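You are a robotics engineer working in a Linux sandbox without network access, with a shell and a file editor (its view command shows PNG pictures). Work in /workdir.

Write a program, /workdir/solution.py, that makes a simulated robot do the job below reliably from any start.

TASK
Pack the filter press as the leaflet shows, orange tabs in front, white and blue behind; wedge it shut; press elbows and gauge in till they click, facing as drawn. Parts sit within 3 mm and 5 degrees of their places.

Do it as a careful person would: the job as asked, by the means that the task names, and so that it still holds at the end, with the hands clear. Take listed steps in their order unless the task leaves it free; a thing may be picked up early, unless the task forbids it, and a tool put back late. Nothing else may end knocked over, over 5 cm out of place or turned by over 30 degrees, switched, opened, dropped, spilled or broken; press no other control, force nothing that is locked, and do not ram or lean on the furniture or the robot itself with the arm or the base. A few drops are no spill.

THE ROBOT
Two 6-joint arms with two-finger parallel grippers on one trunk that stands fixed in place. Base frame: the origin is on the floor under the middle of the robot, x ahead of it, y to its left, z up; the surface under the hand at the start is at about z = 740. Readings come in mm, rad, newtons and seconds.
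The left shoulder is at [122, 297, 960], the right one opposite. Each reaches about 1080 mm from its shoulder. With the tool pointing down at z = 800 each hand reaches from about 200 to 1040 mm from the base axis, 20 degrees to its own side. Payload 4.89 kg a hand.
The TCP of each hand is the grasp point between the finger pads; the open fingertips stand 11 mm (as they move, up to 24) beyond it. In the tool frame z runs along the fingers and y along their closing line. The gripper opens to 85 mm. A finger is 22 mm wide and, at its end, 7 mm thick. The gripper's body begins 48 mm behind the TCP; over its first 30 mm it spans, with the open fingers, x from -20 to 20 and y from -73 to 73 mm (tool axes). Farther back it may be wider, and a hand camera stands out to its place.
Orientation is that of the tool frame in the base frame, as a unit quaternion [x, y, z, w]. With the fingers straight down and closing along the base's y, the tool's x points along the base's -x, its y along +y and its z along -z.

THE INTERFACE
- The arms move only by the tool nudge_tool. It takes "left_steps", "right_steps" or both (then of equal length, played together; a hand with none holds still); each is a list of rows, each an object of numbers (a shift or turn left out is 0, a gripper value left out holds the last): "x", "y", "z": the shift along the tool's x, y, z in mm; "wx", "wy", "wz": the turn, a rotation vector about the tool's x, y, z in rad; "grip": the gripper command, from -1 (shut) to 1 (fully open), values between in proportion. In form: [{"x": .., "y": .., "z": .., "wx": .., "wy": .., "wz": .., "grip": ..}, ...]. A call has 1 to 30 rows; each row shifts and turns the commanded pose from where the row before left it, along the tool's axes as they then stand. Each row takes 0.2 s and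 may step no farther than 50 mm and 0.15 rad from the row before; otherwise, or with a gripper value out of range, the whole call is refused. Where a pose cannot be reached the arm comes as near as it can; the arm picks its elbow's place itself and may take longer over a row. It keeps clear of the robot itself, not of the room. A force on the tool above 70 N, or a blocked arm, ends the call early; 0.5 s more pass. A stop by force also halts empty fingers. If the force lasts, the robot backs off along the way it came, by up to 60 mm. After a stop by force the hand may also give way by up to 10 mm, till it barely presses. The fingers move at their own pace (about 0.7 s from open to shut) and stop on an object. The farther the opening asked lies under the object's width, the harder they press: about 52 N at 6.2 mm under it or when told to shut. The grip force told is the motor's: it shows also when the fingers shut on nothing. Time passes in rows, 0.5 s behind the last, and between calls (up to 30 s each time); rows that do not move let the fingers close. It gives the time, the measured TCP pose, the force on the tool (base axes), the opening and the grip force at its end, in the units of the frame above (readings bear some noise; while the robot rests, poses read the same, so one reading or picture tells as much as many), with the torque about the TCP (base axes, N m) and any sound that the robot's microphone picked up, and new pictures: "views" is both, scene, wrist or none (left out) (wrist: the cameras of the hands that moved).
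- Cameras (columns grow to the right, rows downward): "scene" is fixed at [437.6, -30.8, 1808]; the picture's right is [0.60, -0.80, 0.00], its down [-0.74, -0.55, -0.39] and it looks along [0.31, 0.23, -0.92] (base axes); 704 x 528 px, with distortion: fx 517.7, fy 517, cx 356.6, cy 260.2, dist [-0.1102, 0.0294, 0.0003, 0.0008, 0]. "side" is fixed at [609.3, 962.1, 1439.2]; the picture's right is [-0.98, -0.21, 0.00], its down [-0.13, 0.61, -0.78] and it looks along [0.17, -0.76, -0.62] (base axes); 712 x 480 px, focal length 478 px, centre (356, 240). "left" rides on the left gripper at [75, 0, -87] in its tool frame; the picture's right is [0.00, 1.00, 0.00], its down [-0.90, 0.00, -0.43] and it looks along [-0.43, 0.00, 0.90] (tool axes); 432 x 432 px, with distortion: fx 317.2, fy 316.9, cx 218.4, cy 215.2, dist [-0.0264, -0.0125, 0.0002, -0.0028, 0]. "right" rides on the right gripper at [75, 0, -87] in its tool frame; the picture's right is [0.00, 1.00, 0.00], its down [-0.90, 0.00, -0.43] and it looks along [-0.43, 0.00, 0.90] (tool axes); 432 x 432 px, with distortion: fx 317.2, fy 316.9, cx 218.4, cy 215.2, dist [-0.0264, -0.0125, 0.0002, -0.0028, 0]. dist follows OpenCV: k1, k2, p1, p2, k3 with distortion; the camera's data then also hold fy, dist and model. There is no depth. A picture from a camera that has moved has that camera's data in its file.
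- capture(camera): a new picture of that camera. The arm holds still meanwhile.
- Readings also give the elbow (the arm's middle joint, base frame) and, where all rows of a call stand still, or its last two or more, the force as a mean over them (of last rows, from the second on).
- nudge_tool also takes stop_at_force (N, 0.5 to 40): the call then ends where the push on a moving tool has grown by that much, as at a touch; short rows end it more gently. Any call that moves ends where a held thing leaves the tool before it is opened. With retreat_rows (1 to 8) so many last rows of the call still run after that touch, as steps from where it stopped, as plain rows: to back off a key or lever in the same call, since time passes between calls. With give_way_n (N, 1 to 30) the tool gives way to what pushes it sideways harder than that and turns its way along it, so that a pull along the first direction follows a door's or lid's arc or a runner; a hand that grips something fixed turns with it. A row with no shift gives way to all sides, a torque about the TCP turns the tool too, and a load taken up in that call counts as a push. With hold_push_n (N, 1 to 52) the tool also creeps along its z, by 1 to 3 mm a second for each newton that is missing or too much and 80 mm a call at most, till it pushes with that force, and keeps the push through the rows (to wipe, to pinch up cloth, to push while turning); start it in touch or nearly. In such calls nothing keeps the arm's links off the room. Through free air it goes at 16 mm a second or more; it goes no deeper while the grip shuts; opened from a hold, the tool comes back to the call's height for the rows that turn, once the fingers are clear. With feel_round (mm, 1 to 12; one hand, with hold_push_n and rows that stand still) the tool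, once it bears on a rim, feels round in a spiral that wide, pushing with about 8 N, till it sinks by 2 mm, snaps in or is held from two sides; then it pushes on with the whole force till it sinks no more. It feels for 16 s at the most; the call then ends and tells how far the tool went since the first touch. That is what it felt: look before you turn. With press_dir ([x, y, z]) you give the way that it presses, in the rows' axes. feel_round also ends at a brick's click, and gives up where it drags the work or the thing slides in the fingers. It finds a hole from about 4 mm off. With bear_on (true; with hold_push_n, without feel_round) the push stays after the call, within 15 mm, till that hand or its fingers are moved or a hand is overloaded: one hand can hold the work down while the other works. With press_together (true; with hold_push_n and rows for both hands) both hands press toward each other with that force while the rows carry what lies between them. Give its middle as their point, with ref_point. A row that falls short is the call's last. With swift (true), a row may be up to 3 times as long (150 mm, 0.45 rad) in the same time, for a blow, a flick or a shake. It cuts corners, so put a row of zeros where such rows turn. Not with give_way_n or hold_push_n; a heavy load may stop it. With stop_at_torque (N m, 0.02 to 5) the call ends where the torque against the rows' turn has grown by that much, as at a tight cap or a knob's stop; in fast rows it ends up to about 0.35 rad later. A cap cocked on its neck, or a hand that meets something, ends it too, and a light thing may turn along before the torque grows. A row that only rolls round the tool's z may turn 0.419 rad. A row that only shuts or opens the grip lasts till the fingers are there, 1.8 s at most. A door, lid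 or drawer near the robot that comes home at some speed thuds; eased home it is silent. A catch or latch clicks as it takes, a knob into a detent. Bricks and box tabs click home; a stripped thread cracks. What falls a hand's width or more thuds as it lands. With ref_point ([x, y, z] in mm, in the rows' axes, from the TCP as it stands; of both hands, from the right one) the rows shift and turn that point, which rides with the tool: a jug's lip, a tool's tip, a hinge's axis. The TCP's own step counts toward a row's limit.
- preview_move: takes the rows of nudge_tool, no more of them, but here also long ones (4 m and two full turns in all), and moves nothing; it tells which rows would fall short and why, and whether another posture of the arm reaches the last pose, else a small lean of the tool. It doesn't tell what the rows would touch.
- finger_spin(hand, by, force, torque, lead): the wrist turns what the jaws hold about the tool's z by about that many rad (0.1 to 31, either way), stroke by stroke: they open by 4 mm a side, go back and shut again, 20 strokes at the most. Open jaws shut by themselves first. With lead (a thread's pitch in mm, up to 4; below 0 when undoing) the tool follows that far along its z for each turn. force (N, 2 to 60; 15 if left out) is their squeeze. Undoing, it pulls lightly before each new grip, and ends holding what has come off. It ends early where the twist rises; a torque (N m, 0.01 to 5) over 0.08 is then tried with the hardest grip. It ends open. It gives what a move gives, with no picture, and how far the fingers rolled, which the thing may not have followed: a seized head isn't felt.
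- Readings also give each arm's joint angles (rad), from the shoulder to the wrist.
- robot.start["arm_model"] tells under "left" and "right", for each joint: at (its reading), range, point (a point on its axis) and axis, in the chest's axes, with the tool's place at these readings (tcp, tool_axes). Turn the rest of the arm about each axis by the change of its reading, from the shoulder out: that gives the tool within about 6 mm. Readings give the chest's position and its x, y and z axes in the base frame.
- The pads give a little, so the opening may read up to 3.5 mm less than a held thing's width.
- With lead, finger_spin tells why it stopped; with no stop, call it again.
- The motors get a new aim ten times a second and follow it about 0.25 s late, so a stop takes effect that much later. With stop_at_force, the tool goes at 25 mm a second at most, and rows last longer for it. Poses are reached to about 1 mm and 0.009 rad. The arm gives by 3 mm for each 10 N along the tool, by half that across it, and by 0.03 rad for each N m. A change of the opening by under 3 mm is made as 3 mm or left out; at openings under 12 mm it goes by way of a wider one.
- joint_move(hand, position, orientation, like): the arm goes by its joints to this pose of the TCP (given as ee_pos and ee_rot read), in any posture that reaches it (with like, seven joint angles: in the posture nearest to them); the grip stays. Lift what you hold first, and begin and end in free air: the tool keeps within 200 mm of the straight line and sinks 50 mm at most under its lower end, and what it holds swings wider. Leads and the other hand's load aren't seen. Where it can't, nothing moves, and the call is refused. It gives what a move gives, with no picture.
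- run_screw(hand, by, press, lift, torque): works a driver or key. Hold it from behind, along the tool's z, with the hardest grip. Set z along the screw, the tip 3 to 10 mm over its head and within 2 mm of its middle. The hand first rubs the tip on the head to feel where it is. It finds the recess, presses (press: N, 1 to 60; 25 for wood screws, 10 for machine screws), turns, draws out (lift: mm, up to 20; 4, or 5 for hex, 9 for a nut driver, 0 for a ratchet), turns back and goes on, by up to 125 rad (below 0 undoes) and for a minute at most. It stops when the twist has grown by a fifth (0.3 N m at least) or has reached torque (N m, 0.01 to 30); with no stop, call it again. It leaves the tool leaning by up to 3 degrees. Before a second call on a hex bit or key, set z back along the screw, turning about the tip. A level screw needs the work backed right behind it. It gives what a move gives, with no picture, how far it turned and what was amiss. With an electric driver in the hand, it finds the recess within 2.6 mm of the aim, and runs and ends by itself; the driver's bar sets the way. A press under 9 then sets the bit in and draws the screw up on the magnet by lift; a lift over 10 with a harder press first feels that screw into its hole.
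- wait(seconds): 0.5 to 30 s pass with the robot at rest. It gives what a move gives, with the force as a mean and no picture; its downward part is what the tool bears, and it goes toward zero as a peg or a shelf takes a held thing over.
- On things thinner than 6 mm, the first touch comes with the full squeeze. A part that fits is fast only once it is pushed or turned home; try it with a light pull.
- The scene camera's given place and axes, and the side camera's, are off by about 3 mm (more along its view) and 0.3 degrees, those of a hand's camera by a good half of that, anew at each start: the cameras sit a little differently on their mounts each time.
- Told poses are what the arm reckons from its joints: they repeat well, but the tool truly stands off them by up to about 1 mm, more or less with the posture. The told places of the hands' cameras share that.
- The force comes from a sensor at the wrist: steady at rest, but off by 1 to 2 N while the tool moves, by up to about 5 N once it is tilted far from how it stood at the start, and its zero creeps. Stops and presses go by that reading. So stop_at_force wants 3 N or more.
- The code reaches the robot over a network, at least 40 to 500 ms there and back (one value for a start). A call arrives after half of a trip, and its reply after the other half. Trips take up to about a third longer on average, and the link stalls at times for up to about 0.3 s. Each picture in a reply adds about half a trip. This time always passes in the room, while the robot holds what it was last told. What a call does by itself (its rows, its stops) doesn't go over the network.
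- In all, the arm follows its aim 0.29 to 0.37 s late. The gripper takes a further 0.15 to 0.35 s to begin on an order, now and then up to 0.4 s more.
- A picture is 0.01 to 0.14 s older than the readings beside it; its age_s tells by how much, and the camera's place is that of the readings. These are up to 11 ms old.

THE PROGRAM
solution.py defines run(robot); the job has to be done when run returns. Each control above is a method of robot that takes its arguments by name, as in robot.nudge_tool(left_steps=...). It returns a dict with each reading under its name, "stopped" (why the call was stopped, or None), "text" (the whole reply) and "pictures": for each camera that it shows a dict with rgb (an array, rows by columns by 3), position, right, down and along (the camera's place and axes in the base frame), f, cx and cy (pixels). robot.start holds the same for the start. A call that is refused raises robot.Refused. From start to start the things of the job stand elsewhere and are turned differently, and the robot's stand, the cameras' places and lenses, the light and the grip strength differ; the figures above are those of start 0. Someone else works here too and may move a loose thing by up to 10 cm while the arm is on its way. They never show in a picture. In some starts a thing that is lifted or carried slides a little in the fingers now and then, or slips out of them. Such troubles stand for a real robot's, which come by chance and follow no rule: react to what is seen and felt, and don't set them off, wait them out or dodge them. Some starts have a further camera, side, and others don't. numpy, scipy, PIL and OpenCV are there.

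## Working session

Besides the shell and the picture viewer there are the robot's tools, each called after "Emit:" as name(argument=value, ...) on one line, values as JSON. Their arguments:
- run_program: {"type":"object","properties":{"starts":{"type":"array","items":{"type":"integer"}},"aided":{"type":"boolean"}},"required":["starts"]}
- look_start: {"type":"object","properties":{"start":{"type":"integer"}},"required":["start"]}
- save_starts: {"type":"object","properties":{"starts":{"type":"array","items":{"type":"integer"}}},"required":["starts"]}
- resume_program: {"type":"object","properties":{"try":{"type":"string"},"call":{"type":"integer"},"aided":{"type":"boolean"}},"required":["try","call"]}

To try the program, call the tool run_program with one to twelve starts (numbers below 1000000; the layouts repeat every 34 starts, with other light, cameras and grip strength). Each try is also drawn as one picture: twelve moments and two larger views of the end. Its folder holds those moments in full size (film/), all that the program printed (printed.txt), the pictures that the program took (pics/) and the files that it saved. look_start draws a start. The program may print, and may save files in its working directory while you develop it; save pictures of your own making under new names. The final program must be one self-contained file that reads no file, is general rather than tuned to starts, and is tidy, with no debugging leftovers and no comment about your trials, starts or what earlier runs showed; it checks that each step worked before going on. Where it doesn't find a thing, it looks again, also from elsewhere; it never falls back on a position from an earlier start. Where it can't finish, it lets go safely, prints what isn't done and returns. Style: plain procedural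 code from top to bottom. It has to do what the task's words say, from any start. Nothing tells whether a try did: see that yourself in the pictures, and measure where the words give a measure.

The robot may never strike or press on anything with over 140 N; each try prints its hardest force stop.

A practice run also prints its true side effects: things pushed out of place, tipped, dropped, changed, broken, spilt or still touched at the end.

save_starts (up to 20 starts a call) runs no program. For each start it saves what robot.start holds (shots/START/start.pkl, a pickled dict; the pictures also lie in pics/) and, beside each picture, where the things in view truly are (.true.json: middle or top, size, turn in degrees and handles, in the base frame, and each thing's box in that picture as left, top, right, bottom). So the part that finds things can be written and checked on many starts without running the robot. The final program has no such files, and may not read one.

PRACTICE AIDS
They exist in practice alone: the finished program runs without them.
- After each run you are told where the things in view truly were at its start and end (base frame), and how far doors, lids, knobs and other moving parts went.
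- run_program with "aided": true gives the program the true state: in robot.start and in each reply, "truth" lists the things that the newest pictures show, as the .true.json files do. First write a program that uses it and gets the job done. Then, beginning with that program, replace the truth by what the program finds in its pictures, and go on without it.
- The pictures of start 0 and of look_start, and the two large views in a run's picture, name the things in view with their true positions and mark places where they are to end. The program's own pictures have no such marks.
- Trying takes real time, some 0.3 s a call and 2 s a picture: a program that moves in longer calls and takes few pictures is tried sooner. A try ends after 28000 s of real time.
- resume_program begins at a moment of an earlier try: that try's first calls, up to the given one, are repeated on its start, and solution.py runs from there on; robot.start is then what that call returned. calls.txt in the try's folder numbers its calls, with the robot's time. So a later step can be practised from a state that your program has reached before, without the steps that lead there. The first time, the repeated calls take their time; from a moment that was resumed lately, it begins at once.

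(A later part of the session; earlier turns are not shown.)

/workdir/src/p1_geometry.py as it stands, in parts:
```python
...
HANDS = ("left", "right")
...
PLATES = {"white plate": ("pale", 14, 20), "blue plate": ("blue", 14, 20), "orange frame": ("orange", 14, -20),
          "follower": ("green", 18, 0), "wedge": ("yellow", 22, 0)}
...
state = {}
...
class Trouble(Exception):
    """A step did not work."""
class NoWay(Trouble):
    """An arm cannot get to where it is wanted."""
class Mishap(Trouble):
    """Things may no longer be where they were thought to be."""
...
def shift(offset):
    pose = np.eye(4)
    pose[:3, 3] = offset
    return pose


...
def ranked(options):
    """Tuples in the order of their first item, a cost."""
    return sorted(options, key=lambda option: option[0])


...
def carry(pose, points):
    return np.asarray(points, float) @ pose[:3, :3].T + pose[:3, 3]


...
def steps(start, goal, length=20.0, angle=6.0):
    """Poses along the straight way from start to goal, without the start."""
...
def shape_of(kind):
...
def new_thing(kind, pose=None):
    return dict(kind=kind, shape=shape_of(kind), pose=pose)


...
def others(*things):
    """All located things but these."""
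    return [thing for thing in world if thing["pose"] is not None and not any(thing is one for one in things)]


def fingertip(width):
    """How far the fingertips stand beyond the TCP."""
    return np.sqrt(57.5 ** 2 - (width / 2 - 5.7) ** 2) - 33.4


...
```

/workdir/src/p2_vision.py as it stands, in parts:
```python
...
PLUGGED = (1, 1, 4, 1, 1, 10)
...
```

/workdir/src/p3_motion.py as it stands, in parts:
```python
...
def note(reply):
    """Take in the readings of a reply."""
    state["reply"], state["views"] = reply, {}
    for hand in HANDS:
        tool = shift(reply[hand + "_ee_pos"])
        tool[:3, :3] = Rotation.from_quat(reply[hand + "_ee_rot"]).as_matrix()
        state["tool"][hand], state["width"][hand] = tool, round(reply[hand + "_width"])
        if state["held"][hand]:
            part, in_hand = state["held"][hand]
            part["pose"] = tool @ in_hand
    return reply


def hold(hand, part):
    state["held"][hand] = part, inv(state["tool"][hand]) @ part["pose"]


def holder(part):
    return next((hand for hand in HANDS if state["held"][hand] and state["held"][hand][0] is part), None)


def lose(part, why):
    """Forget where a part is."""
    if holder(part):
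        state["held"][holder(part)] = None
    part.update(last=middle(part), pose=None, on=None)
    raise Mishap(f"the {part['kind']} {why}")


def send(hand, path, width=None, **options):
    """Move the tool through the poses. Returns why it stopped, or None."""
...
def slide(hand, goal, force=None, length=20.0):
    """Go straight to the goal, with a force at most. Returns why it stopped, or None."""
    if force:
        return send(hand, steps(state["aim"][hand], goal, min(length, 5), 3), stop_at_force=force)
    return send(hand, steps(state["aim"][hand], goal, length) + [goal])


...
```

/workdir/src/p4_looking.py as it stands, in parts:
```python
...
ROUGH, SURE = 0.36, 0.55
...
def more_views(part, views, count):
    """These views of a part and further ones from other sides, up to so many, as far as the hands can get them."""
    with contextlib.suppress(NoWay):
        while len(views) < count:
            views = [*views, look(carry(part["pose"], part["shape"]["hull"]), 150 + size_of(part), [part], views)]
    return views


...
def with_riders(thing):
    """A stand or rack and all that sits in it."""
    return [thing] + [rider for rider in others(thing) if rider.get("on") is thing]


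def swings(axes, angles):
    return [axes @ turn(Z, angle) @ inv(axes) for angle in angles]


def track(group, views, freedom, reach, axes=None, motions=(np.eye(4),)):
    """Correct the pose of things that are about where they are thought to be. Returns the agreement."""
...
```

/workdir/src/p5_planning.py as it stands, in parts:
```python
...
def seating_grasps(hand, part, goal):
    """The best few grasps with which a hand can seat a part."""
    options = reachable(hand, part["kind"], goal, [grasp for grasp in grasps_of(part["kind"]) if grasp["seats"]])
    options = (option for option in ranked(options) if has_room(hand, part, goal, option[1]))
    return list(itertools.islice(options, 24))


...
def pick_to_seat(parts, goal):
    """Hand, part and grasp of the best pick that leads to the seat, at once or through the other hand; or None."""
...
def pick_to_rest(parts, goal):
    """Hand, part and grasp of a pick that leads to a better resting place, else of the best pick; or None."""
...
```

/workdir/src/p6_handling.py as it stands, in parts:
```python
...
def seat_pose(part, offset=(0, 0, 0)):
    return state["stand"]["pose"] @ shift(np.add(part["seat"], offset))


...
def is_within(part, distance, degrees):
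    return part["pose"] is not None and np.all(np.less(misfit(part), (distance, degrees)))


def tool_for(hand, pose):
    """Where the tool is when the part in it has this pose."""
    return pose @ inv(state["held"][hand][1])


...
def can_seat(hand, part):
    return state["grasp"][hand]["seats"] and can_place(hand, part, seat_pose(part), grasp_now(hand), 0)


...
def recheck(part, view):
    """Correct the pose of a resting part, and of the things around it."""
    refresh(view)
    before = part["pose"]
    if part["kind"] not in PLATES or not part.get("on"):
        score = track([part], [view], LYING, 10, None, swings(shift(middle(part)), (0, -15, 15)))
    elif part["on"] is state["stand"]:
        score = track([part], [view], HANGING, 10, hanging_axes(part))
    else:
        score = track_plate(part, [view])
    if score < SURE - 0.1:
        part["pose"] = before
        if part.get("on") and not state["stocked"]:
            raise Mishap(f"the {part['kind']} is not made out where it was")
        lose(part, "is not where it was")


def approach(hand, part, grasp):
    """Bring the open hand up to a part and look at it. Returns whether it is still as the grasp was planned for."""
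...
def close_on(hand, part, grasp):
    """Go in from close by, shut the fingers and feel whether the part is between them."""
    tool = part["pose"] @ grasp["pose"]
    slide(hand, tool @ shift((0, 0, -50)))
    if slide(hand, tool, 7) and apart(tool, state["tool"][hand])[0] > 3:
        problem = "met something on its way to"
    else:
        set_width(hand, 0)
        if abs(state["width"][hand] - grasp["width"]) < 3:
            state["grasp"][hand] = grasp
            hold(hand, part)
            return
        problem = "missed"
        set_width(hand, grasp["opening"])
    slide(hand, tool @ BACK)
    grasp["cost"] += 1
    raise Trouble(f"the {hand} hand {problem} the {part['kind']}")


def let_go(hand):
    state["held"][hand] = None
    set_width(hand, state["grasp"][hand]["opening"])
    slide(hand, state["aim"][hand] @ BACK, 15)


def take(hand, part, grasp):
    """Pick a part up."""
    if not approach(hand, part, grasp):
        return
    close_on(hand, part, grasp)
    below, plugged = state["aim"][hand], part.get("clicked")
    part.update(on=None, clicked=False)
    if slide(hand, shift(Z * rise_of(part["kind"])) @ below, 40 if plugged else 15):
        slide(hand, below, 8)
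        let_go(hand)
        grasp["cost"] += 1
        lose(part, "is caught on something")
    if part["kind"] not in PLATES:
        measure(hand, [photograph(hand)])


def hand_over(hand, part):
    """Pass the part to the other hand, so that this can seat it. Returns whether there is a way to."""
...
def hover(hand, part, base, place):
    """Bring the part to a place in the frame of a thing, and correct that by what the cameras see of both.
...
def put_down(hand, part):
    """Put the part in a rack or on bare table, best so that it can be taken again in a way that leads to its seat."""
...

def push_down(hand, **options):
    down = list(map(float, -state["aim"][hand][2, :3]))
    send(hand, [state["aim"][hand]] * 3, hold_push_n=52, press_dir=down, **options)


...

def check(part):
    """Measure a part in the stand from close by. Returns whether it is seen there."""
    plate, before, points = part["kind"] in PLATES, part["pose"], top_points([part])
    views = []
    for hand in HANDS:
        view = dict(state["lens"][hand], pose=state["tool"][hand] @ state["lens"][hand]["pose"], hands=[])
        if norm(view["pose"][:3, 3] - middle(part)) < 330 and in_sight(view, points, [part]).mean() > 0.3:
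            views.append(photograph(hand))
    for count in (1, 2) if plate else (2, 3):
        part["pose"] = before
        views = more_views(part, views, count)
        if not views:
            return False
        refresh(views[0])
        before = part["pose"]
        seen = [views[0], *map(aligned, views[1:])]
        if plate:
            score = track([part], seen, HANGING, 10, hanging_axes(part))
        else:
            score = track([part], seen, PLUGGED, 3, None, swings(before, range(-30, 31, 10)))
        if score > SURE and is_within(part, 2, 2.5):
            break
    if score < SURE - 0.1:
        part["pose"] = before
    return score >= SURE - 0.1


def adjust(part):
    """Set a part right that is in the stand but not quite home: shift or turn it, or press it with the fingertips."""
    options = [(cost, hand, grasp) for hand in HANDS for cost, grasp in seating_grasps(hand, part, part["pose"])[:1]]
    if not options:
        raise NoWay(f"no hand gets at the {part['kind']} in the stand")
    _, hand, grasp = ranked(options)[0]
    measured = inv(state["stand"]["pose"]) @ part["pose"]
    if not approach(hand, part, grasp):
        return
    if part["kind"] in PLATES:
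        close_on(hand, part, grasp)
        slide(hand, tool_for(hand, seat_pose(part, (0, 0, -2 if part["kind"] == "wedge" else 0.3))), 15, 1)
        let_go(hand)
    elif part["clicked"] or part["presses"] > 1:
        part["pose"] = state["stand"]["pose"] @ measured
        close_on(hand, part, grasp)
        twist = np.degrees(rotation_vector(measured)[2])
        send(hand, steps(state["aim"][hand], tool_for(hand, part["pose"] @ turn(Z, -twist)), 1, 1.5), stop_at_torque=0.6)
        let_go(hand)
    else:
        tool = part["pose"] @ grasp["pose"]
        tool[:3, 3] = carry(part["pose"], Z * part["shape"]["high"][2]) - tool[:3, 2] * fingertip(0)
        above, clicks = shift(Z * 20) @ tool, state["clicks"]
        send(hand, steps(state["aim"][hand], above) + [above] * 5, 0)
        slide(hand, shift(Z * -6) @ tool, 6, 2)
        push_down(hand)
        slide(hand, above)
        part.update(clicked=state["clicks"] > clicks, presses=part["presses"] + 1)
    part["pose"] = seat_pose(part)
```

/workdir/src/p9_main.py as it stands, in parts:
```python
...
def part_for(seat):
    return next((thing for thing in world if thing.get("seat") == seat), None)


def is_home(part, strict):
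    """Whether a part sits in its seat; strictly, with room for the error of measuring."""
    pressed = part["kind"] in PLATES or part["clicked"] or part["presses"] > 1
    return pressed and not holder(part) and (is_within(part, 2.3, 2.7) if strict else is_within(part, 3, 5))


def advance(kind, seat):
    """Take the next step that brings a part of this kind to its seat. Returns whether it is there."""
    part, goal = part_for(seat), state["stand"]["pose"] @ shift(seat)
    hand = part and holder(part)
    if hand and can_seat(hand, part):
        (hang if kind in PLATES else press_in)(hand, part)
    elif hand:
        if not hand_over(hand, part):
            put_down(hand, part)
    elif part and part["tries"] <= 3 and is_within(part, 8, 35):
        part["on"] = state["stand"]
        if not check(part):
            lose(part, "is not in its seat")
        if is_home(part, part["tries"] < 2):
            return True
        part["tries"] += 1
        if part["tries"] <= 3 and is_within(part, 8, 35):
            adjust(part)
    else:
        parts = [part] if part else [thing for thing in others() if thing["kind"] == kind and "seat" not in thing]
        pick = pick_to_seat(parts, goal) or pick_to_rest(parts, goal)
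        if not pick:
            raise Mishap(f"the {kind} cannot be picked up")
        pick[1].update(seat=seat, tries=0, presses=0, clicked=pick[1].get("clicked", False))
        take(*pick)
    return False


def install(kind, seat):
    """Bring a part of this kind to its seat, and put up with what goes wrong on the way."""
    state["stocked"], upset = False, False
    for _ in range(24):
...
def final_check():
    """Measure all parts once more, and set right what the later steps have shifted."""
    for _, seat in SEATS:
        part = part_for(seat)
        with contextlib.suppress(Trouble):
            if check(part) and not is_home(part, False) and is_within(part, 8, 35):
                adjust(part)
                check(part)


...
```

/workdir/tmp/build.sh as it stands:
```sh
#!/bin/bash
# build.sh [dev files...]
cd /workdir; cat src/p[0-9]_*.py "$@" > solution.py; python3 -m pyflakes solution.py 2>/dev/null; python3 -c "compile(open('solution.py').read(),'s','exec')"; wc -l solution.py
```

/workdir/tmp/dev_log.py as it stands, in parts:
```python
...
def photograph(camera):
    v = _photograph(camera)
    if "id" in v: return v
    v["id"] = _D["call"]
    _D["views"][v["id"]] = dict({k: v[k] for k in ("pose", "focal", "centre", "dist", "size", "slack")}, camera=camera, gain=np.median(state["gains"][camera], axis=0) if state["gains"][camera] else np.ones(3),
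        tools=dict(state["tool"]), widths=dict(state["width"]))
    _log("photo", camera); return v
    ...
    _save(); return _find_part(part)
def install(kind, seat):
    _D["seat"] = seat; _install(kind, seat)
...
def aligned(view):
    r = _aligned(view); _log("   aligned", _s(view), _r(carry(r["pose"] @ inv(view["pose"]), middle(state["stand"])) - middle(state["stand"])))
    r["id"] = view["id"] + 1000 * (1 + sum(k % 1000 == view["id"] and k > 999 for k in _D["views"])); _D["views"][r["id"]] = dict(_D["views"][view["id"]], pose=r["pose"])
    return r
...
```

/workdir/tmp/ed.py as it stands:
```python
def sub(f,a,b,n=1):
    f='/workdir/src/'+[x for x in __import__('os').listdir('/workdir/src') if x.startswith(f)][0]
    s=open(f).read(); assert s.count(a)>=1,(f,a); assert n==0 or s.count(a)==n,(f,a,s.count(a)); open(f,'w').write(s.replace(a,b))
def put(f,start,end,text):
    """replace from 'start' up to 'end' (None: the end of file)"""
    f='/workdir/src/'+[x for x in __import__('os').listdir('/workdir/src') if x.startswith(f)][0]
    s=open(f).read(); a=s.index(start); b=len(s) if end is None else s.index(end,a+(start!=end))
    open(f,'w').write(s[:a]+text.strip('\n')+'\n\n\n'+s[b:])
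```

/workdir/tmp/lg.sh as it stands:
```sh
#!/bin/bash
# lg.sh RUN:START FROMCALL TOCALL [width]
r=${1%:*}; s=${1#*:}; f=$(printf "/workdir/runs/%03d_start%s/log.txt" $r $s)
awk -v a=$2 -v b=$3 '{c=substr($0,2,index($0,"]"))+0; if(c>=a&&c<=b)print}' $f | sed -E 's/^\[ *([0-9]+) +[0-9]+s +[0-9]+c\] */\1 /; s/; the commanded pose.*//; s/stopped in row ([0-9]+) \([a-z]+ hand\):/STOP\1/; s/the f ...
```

```bash
cd /workdir && tmp/lg.sh 12:5 136 245 170
```

```text
136 > left 14 {saf: 15} [785.6, 8.0, 892.6] F [-0.2, -0.2, -0.1] w 30.4
136 check red elbow
138 #106 track stand [v137] 0.79 moved [0.3, -1.1, 0.0] [-0.0, 0.0, -0.5]
138 aligned v138 [1.0, -1.0, 0.6]
138 #107 track red elbow [v137,v1138] 0.87 moved [0.1, -0.3, 2.6] [-0.0, 0.1, 0.7]
139 > left 22  [768.6, -3.9, 925.9] F [-0.1, 0.5, 0.0] w 85.2
140 #108 track stand [v137] 0.79 moved [0.0, -0.2, 0.0] [-0.0, 0.0, -0.1]
140 aligned v138 [0.9, -0.8, 0.6]
140 aligned v140 [0.8, -0.1, -0.7]
140 #109 track red elbow [v137,v2138,v1140] 0.87 moved [-0.1, -0.4, 2.6] [-0.0, 0.1, 0.8]
140 = True
140 misfit red elbow [-0.1, -0.4, 2.6] [-0.0, 0.1, 0.8] False
140 adjust red elbow
141 > right 22  [279.4, -680.7, 1107.7] F [0.1, -0.2, 0.1] w 85.2
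142 > left 22  [780.8, 9.4, 911.9] F [-0.4, -0.3, 0.2] w 29.9
143 #110 track stand [v143] 0.82 moved [0.3, 0.3, 0.0] [-0.0, 0.0, 0.2]
143 #111 track red elbow [v143] 0.88 moved [0.1, 0.0, 0.0] [-0.1, 0.6, 0.3]
144 > left 7  [779.8, 9.1, 881.4] F [-0.3, -0.4, 0.3] w 0.0
145 > left 13 {saf: 6} [780.0, 9.0, 862.9] F [-0.2, 0.8, 1.4] w 0.0 STOP13 force
146 > left 3 {hold_push_n: 52} [780.2, 8.2, 862.6] F [-5.9, 2.8, 32.0] w 0.0
147 > left 2  [778.8, 9.6, 864.1] F [0.0, 0.0, 0.6] w 0.0
147 check red elbow
149 > left 19  [778.7, 31.3, 926.8] F [-0.2, -0.1, 0.0] w 85.2
150 #112 track stand [v148] 0.72 moved [-0.7, 0.9, 0.0] [0.0, 0.0, 0.4]
150 aligned v150 [0.7, -0.1, -0.7]
150 #113 track red elbow [v148,v1150] 0.88 moved [0.0, -0.4, 1.7] [0.1, -0.1, 2.2]
150 = True
150 misfit red elbow [0.0, -0.4, 1.7] [0.1, -0.1, 2.2] False
150 adjust red elbow
151 > left 19  [780.5, 8.6, 911.7] F [-0.2, 0.6, 0.0] w 30.4
152 #114 track stand [v152] 0.8 moved [0.6, 0.2, 0.0] [-0.0, 0.0, 0.1]
152 #115 track red elbow [v152] 0.87 moved [0.0, 0.0, 0.0] [-0.0, 0.4, -0.3]
153 > left 7  [779.2, 8.7, 881.4] F [-0.2, -0.2, 0.3] w 0.0
154 > left 13 {saf: 6} [779.6, 8.6, 863.0] F [-0.2, -0.3, 1.2] w 0.0 STOP12 force
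155 > left 3 {hold_push_n: 52} [779.6, 8.0, 862.8] F [-4.3, 1.9, 32.6] w 0.0
156 > left 2  [779.7, 9.2, 863.0] F [-0.7, 0.1, 0.9] w 0.0
156 check red elbow
158 > left 19  [778.3, 31.8, 926.0] F [0.0, -0.2, -0.1] w 85.2
159 #116 track stand [v157] 0.72 moved [-0.8, 0.2, -0.0] [-0.0, -0.0, 0.1]
159 aligned v159 [0.7, -0.3, -1.0]
159 #117 track red elbow [v157,v1159] 0.86 moved [-0.2, -0.4, 1.5] [0.0, -0.0, 2.4]
159 = True
159 misfit red elbow [-0.2, -0.4, 1.5] [0.0, -0.0, 2.4] False
159 install blue elbow [-137,26,71]
159 pick_to_seat [blue elbow] [776.7, -43.2, 808.8] yaw 176.0 z [0.0, -0.0, 1.0]
159 = [right,blue elbow,grasp(w17 o30 c0.4)]
159 take right blue elbow grasp(w17 o30 c0.4)
160 > left 22  [282.0, 681.3, 1112.7] F [0.2, 0.2, 0.1] w 85.2
161 > right 30  [695.6, 108.7, 862.2] F [-0.7, 0.5, -0.1] w 29.9
162 > right 3  [695.8, 108.8, 828.7] F [-0.5, 0.3, 0.3] w 29.9
163 #118 track blue elbow [v163] 0.83 moved [-0.1, 0.0, 0.3] [0.1, -0.2, -0.0]
163 close_on right blue elbow grasp(w17 o30 c0.4)
164 > right 2  [696.3, 109.1, 814.1] F [-0.4, -0.4, 0.2] w 29.9
165 > right 11 {saf: 7} [696.4, 109.1, 764.1] F [-0.4, -0.1, 0.0] w 29.9
166 > right 1  [696.4, 109.1, 764.2] F [-0.3, -0.3, 0.2] w 16.8
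167 > right 9 {saf: 15} [696.1, 109.2, 809.2] F [0.0, 0.2, -0.9] w 16.8
168 #119 track blue elbow [v168] 0.72 moved [0.2, 0.3, 1.0] [1.3, 0.4, 0.1]
168 hand_over right blue elbow
169 > right 10  [614.5, 96.1, 862.0] F [1.1, -0.4, -0.8] w 16.3
170 > left 21  [613.9, 183.9, 922.7] F [1.0, 0.9, -1.1] w 29.9
172 #120 track blue elbow [v171,v172] 0.69 moved [0.4, 1.7, -0.9] [-0.8, 0.8, -0.2]
172 close_on left blue elbow grasp(w16.8 o29.8 c0.0)
173 > left 2  [613.2, 170.8, 913.3] F [0.8, 1.0, -1.1] w 29.9
174 > left 11 {saf: 7} [613.9, 135.9, 878.7] F [1.0, 0.8, -0.6] w 29.9
175 > left 1  [614.0, 135.8, 878.8] F [0.6, 0.6, -0.3] w 16.8
176 > right 1  [614.5, 96.2, 861.8] F [0.9, -0.6, -0.9] w 30.4
177 > right 14 {saf: 15} [615.2, 50.2, 907.2] F [1.0, -0.3, -1.0] w 30.4
179 #121 track blue elbow [v178,v179] 0.77 moved [-0.5, -0.1, -0.6] [-0.1, -0.1, 1.3]
179 = True
179 press_in left blue elbow
180 > right 22  [280.8, -681.7, 1108.7] F [-0.5, -0.1, -0.5] w 30.4
181 > left 12  [775.5, -42.3, 869.6] F [-0.1, 0.4, 0.1] w 16.8
182 #122 track stand [v182] 0.76 moved [0.5, -0.7, 0.0] [0.0, -0.0, -0.1]
183 > right 21  [767.3, -138.6, 896.0] F [1.1, -0.8, -0.6] w 85.2
184 aligned v184 [0.8, -1.3, -0.3]
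184 #123 track blue elbow [v182,v1184] 0.76 moved [-0.7, 0.3, -1.4] [0.5, 0.7, -0.4]
185 > left 2  [775.0, -41.8, 872.4] F [0.3, 0.3, -0.3] w 16.8
186 > left 13 {saf: 6} [775.7, -42.6, 854.8] F [-0.2, -1.0, 0.6] w 16.8 STOP13 force
187 > left 3 {hold_push_n: 52, feel_round: 4} [775.2, -43.0, 834.9] F [-2.7, 2.0, 5.0] w 16.8 went [-0.3, -0.5, -20.2] heard: snap STOP3 sank
188 > left 1  [775.2, -42.9, 834.9] F [0.1, 0.1, 0.4] w 30.4
189 > left 14 {saf: 15} [776.4, -42.7, 898.1] F [-0.3, 0.3, -0.3] w 30.4
189 check blue elbow
191 #124 track stand [v190] 0.79 moved [0.4, -0.3, 0.0] [0.0, 0.0, -0.1]
191 aligned v191 [0.6, -0.6, -0.7]
191 #125 track blue elbow [v190,v1191] 0.82 moved [0.0, 0.2, 0.7] [-0.0, 0.1, 1.1]
191 = True
191 misfit blue elbow [0.0, 0.2, 0.7] [-0.0, 0.1, 1.1] True
191 install gauge [-97,0,106]
191 pick_to_seat [gauge] [737.8, -13.7, 843.8] yaw 175.7 z [0.0, -0.0, 1.0]
191 = [left,gauge,grasp(w17 o30 c0.0)]
191 take left gauge grasp(w17 o30 c0.0)
192 > right 21  [278.8, -680.4, 1107.7] F [0.0, 0.2, -0.1] w 85.2
193 > left 11  [555.7, 201.4, 829.3] F [0.0, 0.3, 0.5] w 30.4
194 #127 track gauge [v194] 0.91 moved [-0.2, -0.0, 0.2] [0.2, 0.2, 0.3]
194 close_on left gauge grasp(w17 o30 c0.0)
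195 > left 2  [556.1, 201.0, 814.5] F [-0.4, -0.1, 0.5] w 30.4
196 > left 10 {saf: 7} [555.4, 201.7, 764.5] F [-0.3, -0.3, 0.2] w 30.4
197 > left 1  [555.4, 201.6, 764.5] F [-0.4, 0.0, 0.4] w 16.8
198 > left 9 {saf: 15} [554.8, 202.0, 809.4] F [0.3, -0.3, -1.1] w 16.8
199 #128 track gauge [v199] 0.84 moved [-0.1, 0.2, 0.3] [0.2, 0.6, -0.1]
199 hand_over left gauge
200 > left 13  [606.6, 141.1, 854.7] F [1.4, 0.0, -1.7] w 16.8
201 > right 23  [667.2, 68.8, 924.0] F [0.2, -2.2, 0.5] w 29.6
203 #129 track gauge [v202,v203] 0.8 moved [-0.4, 1.8, -1.2] [0.9, -0.3, 0.0]
203 close_on right gauge grasp(w16.4 o29.4 c0.0)
204 > right 2  [659.5, 77.1, 913.0] F [0.1, -2.4, 0.2] w 29.6
205 > right 10 {saf: 7} [636.0, 105.2, 878.8] F [0.3, -2.5, 0.6] w 29.6
206 > right 1  [636.2, 105.1, 878.5] F [0.7, -3.5, 0.7] w 16.0
207 > left 1  [607.0, 140.6, 855.0] F [0.7, 0.8, -0.6] w 30.4
208 > left 14 {saf: 15} [577.5, 175.6, 900.4] F [1.2, 1.0, -0.4] w 30.4
210 #130 track gauge [v209,v210] 0.72 moved [-0.1, -0.1, 0.0] [-0.0, 0.1, 0.0]
210 = True
210 press_in right gauge
211 > left 17  [278.5, 678.8, 1107.6] F [0.1, -0.3, 0.5] w 29.9
212 > right 22  [737.9, -13.5, 922.0] F [-0.3, 0.0, -1.2] w 16.0
213 #131 track stand [v213] 0.71 moved [0.4, 0.3, 0.0] [-0.0, -0.0, -0.1]
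214 > left 22  [724.4, 94.5, 969.2] F [0.7, 1.2, -0.7] w 85.2
215 aligned v215 [0.0, 0.6, -0.3]
215 #132 track gauge [v213,v1215] 0.61 moved [-0.0, -0.3, -0.4] [0.2, 0.2, 0.1]
216 > right 2  [737.6, -14.7, 922.9] F [-0.9, -0.3, -1.0] w 16.0
217 > right 13 {saf: 6} [737.3, -14.9, 904.6] F [0.3, -1.1, -0.9] w 16.0 STOP13 force
218 > right 3 {hold_push_n: 52, feel_round: 4} [736.3, -18.6, 899.9] F [4.8, 15.1, 6.5] w 16.0 went [-0.8, -3.7, -0.1]
220 > left 10  [742.8, 101.0, 937.8] F [1.6, 1.0, 0.0] w 85.2
221 aligned v219 [0.3, 0.7, -0.7]
221 aligned v221 [-0.6, 0.9, 0.2]
221 #133 track gauge [v1219,v1221] 0.6 moved [0.2, 0.7, 2.3] [-0.1, -0.0, 4.9]
222 > right 1  [736.4, -18.5, 900.5] F [-0.1, 0.1, -0.3] w 29.6
223 > right 14 {saf: 15} [735.8, -29.2, 958.4] F [-0.2, -0.1, -0.3] w 29.6
223 check gauge
225 #134 track stand [v224] 0.8 moved [-0.7, 1.1, 0.0] [-0.0, 0.0, 0.2]
225 aligned v225 [0.8, -0.3, -0.1]
225 #136 track gauge [v224,v1225] 0.76 moved [-0.2, 0.0, 1.5] [0.0, -0.1, 0.3]
225 = True
225 misfit gauge [-0.2, 0.0, 1.5] [0.0, -0.1, 0.3] False
225 adjust gauge
226 > right 22  [277.9, -678.7, 1110.1] F [0.1, 0.0, -0.1] w 29.6
227 > left 16  [738.4, -15.4, 963.1] F [-0.1, 0.2, 0.0] w 29.6
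228 #137 track stand [v228] 0.84 moved [0.3, -0.9, 0.0] [-0.0, 0.0, -0.0]
228 #138 track gauge [v228] 0.83 moved [-0.8, 0.0, -0.0] [-0.2, -0.0, 0.1]
229 > left 6  [739.0, -14.6, 945.4] F [0.6, -0.2, 0.3] w 0.0
230 > left 13 {saf: 6} [739.5, -14.6, 928.1] F [-0.4, 0.4, 1.4] w 0.0 STOP13 force
231 > left 3 {hold_push_n: 52} [738.7, -14.4, 926.6] F [-4.1, 2.6, 31.2] w 0.0 heard: snap
232 > left 2  [739.1, -14.2, 928.7] F [0.5, 0.7, 0.3] w 0.0
232 check gauge
234 > left 22  [720.0, -24.0, 1001.3] F [0.7, 0.5, 0.4] w 84.8
235 #139 track stand [v233] 0.77 moved [-0.1, 0.2, 0.0] [0.0, -0.0, 0.2]
235 aligned v235 [-0.2, -0.6, -0.7]
235 #140 track gauge [v233,v1235] 0.83 moved [-0.2, -0.0, 0.4] [0.0, -0.0, -0.0]
235 = True
235 misfit gauge [-0.2, -0.0, 0.4] [0.0, -0.0, -0.0] True
235 final_check
235 check red elbow
236 > left 12  [732.1, 14.3, 914.8] F [0.7, -0.3, -0.5] w 84.8
237 #141 track stand [v235] 0.82 moved [-0.1, -0.9, 0.0] [-0.0, 0.0, -0.3]
237 aligned v237 [0.3, 0.5, -1.0]
237 #143 track red elbow [v235,v1237] 0.91 moved [-0.0, -0.1, 0.1] [0.1, 0.1, 0.1]
237 = True
237 misfit red elbow [-0.2, -0.6, 1.6] [0.1, 0.1, 2.5] False
237 check blue elbow
238 > left 10  [772.0, -65.8, 927.2] F [0.5, -0.2, 1.4] w 84.8
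239 #144 track stand [v237] 0.76 moved [0.0, 1.7, -0.0] [-0.0, 0.0, 0.4]
239 aligned v239 [-0.2, -0.9, -0.4]
239 #145 track blue elbow [v237,v1239] 0.82 moved [0.1, -0.0, 0.6] [0.0, 0.1, -1.5]
239 = True
239 misfit blue elbow [0.1, 0.2, 1.3] [0.0, 0.2, -0.4] True
239 check gauge
240 > left 7  [701.8, -12.1, 998.0] F [0.4, -0.1, -0.2] w 84.8
241 #146 track stand [v239] 0.77 moved [-0.2, -1.1, 0.0] [0.0, 0.0, -0.1]
241 aligned v241 [0.3, -0.3, 0.2]
241 #148 track gauge [v239,v1241] 0.81 moved [0.3, -0.1, 0.9] [0.1, 0.1, 0.1]
241 = True
241 misfit gauge [0.1, -0.1, 1.3] [0.1, 0.1, 0.0] True
242 > left 22  [278.7, 680.1, 1107.3] F [-0.1, 0.4, 0.1] w 84.8
242 end {left: np.float64(0.98), right: np.float64(0.97)}
```

```bash
cd /workdir && tmp/lg.sh 12:6 40 400 170 | grep -n "hold_push\|heard\|misfit\|adjust\|press_in\|^[0-9]* take\|track stand.*moved \[-\?[2-9]\|track stand.*, -\?[2-9]\.[0-9], \|STOP\|!!" | cut -c1-190
```

```text
13:51 press_in left red elbow
24:61 > left 13 {saf: 6} [449.4, 48.2, 854.9] F [0.6, -1.1, 0.9] w 16.8 STOP12 force
25:62 > left 3 {hold_push_n: 52, feel_round: 4} [449.0, 47.8, 835.0] F [-3.0, 2.5, 4.1] w 16.8 went [-0.3, -0.4, -20.2] heard: snap STOP3 sank
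40:70 misfit red elbow [-0.0, 0.9, 0.7] [-0.2, 0.1, -5.8] True
41:70 adjust red elbow
65:85 misfit red elbow [-0.0, 0.8, 0.8] [-0.1, 0.1, -5.7] True
66:85 adjust red elbow
90:100 misfit red elbow [-0.0, 0.9, 0.7] [-0.1, 0.1, -5.8] True
91:100 adjust red elbow
115:115 misfit red elbow [-0.0, 0.9, 0.8] [-0.1, 0.1, -6.2] True
118:115 take left red elbow grasp(w16.8 o29.8 c0.0)
127:122 > left 9 {saf: 40} [450.0, 47.8, 899.6] F [-0.7, 0.2, -0.8] w 16.8 heard: pop
129:123 press_in left red elbow
131:125 #102 track stand [v125] 0.77 moved [-9.0, 1.3, 0.0] [-0.0, 0.0, -0.0]
137:130 #104 track stand [v130] 0.77 moved [0.1, -2.2, -0.0] [0.0, -0.0, -0.8]
143:135 > left 13 {saf: 6} [436.8, 51.0, 854.0] F [0.0, 0.2, 0.3] w 16.8 STOP13 force
144:136 > left 3 {hold_push_n: 52, feel_round: 4} [436.3, 51.4, 834.7] F [-0.8, 0.7, 2.3] w 16.8 went [-0.5, 0.4, -19.2] heard: snap STOP3 sank
154:142 misfit red elbow [-0.1, -0.3, 0.5] [0.0, -0.1, 2.2] True
158:142 take right blue elbow grasp(w17 o30 c0.4)
180:161 press_in left blue elbow
189:169 > left 13 {saf: 6} [450.8, 100.9, 848.1] F [0.3, -0.5, 0.6] w 16.8 STOP13 force
201:176 misfit blue elbow [-0.2, 0.3, 1.7] [-0.0, 0.0, -1.6] False
202:176 adjust blue elbow
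208:181 > left 13 {saf: 6} [451.6, 101.6, 863.2] F [0.0, -0.7, 0.9] w 0.0 STOP12 force
209:182 > left 3 {hold_push_n: 52} [451.7, 101.5, 861.9] F [-8.3, 4.3, 40.0] w 0.0 heard: snap
217:186 misfit blue elbow [-0.2, 0.3, 0.8] [0.0, 0.1, -1.8] True
221:186 take left gauge grasp(w17 o30 c0.0)
242:204 press_in right gauge
251:212 > right 13 {saf: 6} [484.7, 66.3, 901.4] F [0.9, 1.0, 1.2] w 16.0 STOP13 force
268:221 misfit gauge [0.2, -0.3, 1.5] [-0.1, -0.0, -1.7] False
269:221 adjust gauge
275:226 > left 13 {saf: 6} [485.1, 65.7, 928.1] F [0.1, -0.6, 1.1] w 0.0 STOP12 force
276:227 > left 3 {hold_push_n: 52} [485.6, 65.8, 926.8] F [-4.9, 3.2, 39.2] w 0.0 heard: snap
286:233 misfit gauge [0.0, -0.0, -0.1] [0.0, 0.1, -1.6] True
301:239 misfit red elbow [-0.2, -0.4, 0.7] [-0.0, -0.0, 3.0] True
308:241 misfit blue elbow [-0.2, 0.3, 0.9] [-0.1, 0.1, -1.3] True
315:243 misfit gauge [0.0, -0.0, 0.1] [-0.1, 0.0, -0.8] True
```

```bash
cd /workdir && cat tmp/ed.py && grep -n '"reply"\|\.get("on")\|\.get("doubt"\|\.get("clicked"\|presses' src/* && cat > /tmp/e1.py <<'EOF'
exec(open('/workdir/tmp/ed.py').read())
sub('p1', "return dict(kind=kind, shape=shape_of(kind), pose=pose)", "return dict(kind=kind, shape=shape_of(kind), pose=pose, on=None, seat=None, clicked=False, tries=0, redo=False)")
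sub('p3', 'state["reply"], state["views"] = reply, {}', 'state["views"] = {}')
sub('p4', 'rider.get("on") is thing', 'rider["on"] is thing')
sub('p6', 'or not part.get("on"):', 'or not part["on"]:')
sub('p6', 'if part.get("on") and not', 'if part["on"] and not')
sub('p6', '''    below, plugged = state["aim"][hand], part.get("clicked")
''', '''    below, plugged = state["aim"][hand], part["clicked"]
''')
sub('p6', '''        grasp["cost"] += 1
        lose(part, "is caught on something")''', '''        grasp["cost"] += 1
        part["clicked"] = part["kind"] not in PLATES and is_within(part, 5, 180)
        lose(part, "does not come loose")''')
put('p6', 'def push_down(', 'def check(', '''def push_down(hand, force, **options):
    down = list(map(float, -state["aim"][hand][2, :3]))
    send(hand, [state["aim"][hand]] * (4 + force // 6), hold_push_n=force, press_dir=down, **options)


def press_in(hand, part):
    """Feel a fitting into its socket and press until it clicks; let go only if it stands in the socket."""
    hover(hand, part, state["stand"], shift(np.add(part["seat"], (0, 0, 25))))
    if not can_seat(hand, part):
        return
    above, clicks, goal = state["aim"][hand], state["clicks"], seat_pose(part)
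    slide(hand, tool_for(hand, goal), 6, 2)
    push_down(hand, 10)
    if part["pose"][2, 3] > goal[2, 3] + 4.5:
        push_down(hand, 52, feel_round=4)
    if state["clicks"] == clicks and part["pose"][2, 3] < goal[2, 3] + 4.5:
        push_down(hand, 52)
    part["clicked"] = state["clicks"] > clicks
    if not part["clicked"]:
        carried, part["pose"] = state["held"][hand], goal
        hold(hand, part)
        views = [aligned(view) for view in more_views(part, [photograph(hand)], 2)]
        if track([part], views, PLUGGED, 2, None, swings(goal, (0, -10, 10))) < SURE or not is_within(part, 6, 15):
            state["held"][hand] = carried
            slide(hand, above, 40)
            raise Trouble(f"the {part['kind']} did not go into its socket")
    let_go(hand)
    part.update(pose=goal, on=state["stand"])


''')
put('p6', 'def adjust(', None, '''def adjust(part):
    """Set a part right that is in the stand but not quite home: shift a plate, or press a fitting with the fingertips."""
    options = [(cost, hand, grasp) for hand in HANDS for cost, grasp in seating_grasps(hand, part, part["pose"])[:1]]
    if not options:
        raise NoWay(f"no hand gets at the {part['kind']} in the stand")
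    _, hand, grasp = ranked(options)[0]
    if not approach(hand, part, grasp):
        return
    if part["kind"] in PLATES:
        close_on(hand, part, grasp)
        slide(hand, tool_for(hand, seat_pose(part, (0, 0, -2 if part["kind"] == "wedge" else 0.3))), 15, 1)
        let_go(hand)
    else:
        tool = part["pose"] @ grasp["pose"]
        tool[:3, 3] = carry(part["pose"], Z * part["shape"]["high"][2]) - tool[:3, 2] * fingertip(0)
        above, clicks = shift(Z * 20) @ tool, state["clicks"]
        send(hand, steps(state["aim"][hand], above) + [above] * 5, 0)
        slide(hand, shift(Z * -6) @ tool, 6, 2)
        push_down(hand, 52)
        slide(hand, above)
        part["clicked"] = state["clicks"] > clicks
    part["pose"] = seat_pose(part)


''')
sub('p9', 'thing.get("seat") == seat', 'thing["seat"] == seat')
put('p9', 'def is_home(', 'def install(', '''def is_home(part, strict):
    """Whether a part sits in its seat; strictly, with room for the error of measuring."""
    if part["kind"] in PLATES:
        return not holder(part) and (is_within(part, 2.3, 2.7) if strict else is_within(part, 3, 5))
    return part["clicked"] and is_within(part, 4, 4 if strict else 5)


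def advance(kind, seat):
    """Take the next step that brings a part of this kind to its seat. Returns whether it is there."""
    part, goal = part_for(seat), state["stand"]["pose"] @ shift(seat)
    hand = part and holder(part)
    if hand and can_seat(hand, part):
        (hang if kind in PLATES else press_in)(hand, part)
    elif hand:
        if not hand_over(hand, part):
            put_down(hand, part)
    elif part and not part["redo"] and is_within(part, 8, 35):
        part["on"] = state["stand"]
        if not check(part):
            lose(part, "is not in its seat")
        if is_home(part, part["tries"] < 2):
            return True
        part["tries"] += 1
        part["redo"] = part["clicked"] or part["tries"] % 4 == 0
        if not part["redo"] and is_within(part, 8, 35):
            adjust(part)
    else:
        parts = [part] if part else [thing for thing in others() if thing["kind"] == kind and not thing["seat"]]
        pick = pick_to_seat(parts, goal) or pick_to_rest(parts, goal)
        if not pick:
            raise Mishap(f"the {kind} cannot be picked up")
        pick[1].update(seat=seat, redo=False)
        take(*pick)
    return False


''')
sub('p9', 'if check(part) and not is_home(part, False) and is_within(part, 8, 35):', 'if check(part) and not is_home(part, False) and not part["clicked"] and is_within(part, 8, 35):')
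EOF
python3 /tmp/e1.py && tmp/build.sh tmp/dev_log.py && tail -5 src/p6_handling.py | cat -A | tail -4
```

```text
def sub(f,a,b,n=1):
    f='/workdir/src/'+[x for x in __import__('os').listdir('/workdir/src') if x.startswith(f)][0]
    s=open(f).read(); assert s.count(a)>=1,(f,a); assert n==0 or s.count(a)==n,(f,a,s.count(a)); open(f,'w').write(s.replace(a,b))
def put(f,start,end,text):
    """replace from 'start' up to 'end' (None: the end of file)"""
    f='/workdir/src/'+[x for x in __import__('os').listdir('/workdir/src') if x.startswith(f)][0]
    s=open(f).read(); a=s.index(start); b=len(s) if end is None else s.index(end,a+(start!=end))
    open(f,'w').write(s[:a]+text.strip('\n')+'\n\n\n'+s[b:])
src/p3_motion.py:70:        shape, doubt = thing["shape"], thing.get("doubt", 0)
src/p3_motion.py:168:    state["reply"], state["views"] = reply, {}
src/p4_looking.py:191:    return [thing] + [rider for rider in others(thing) if rider.get("on") is thing]
src/p6_handling.py:53:    if part["kind"] not in PLATES or not part.get("on"):
src/p6_handling.py:61:        if part.get("on") and not state["stocked"]:
src/p6_handling.py:106:    below, plugged = state["aim"][hand], part.get("clicked")
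src/p6_handling.py:272:    elif part["clicked"] or part["presses"] > 1:
src/p6_handling.py:286:        part.update(clicked=state["clicks"] > clicks, presses=part["presses"] + 1)
src/p9_main.py:35:    pressed = part["kind"] in PLATES or part["clicked"] or part["presses"] > 1
src/p9_main.py:62:        pick[1].update(seat=seat, tries=0, presses=0, clicked=pick[1].get("clicked", False))
2019 solution.py
        part["clicked"] = state["clicks"] > clicks$
    part["pose"] = seat_pose(part)$
$
$
```

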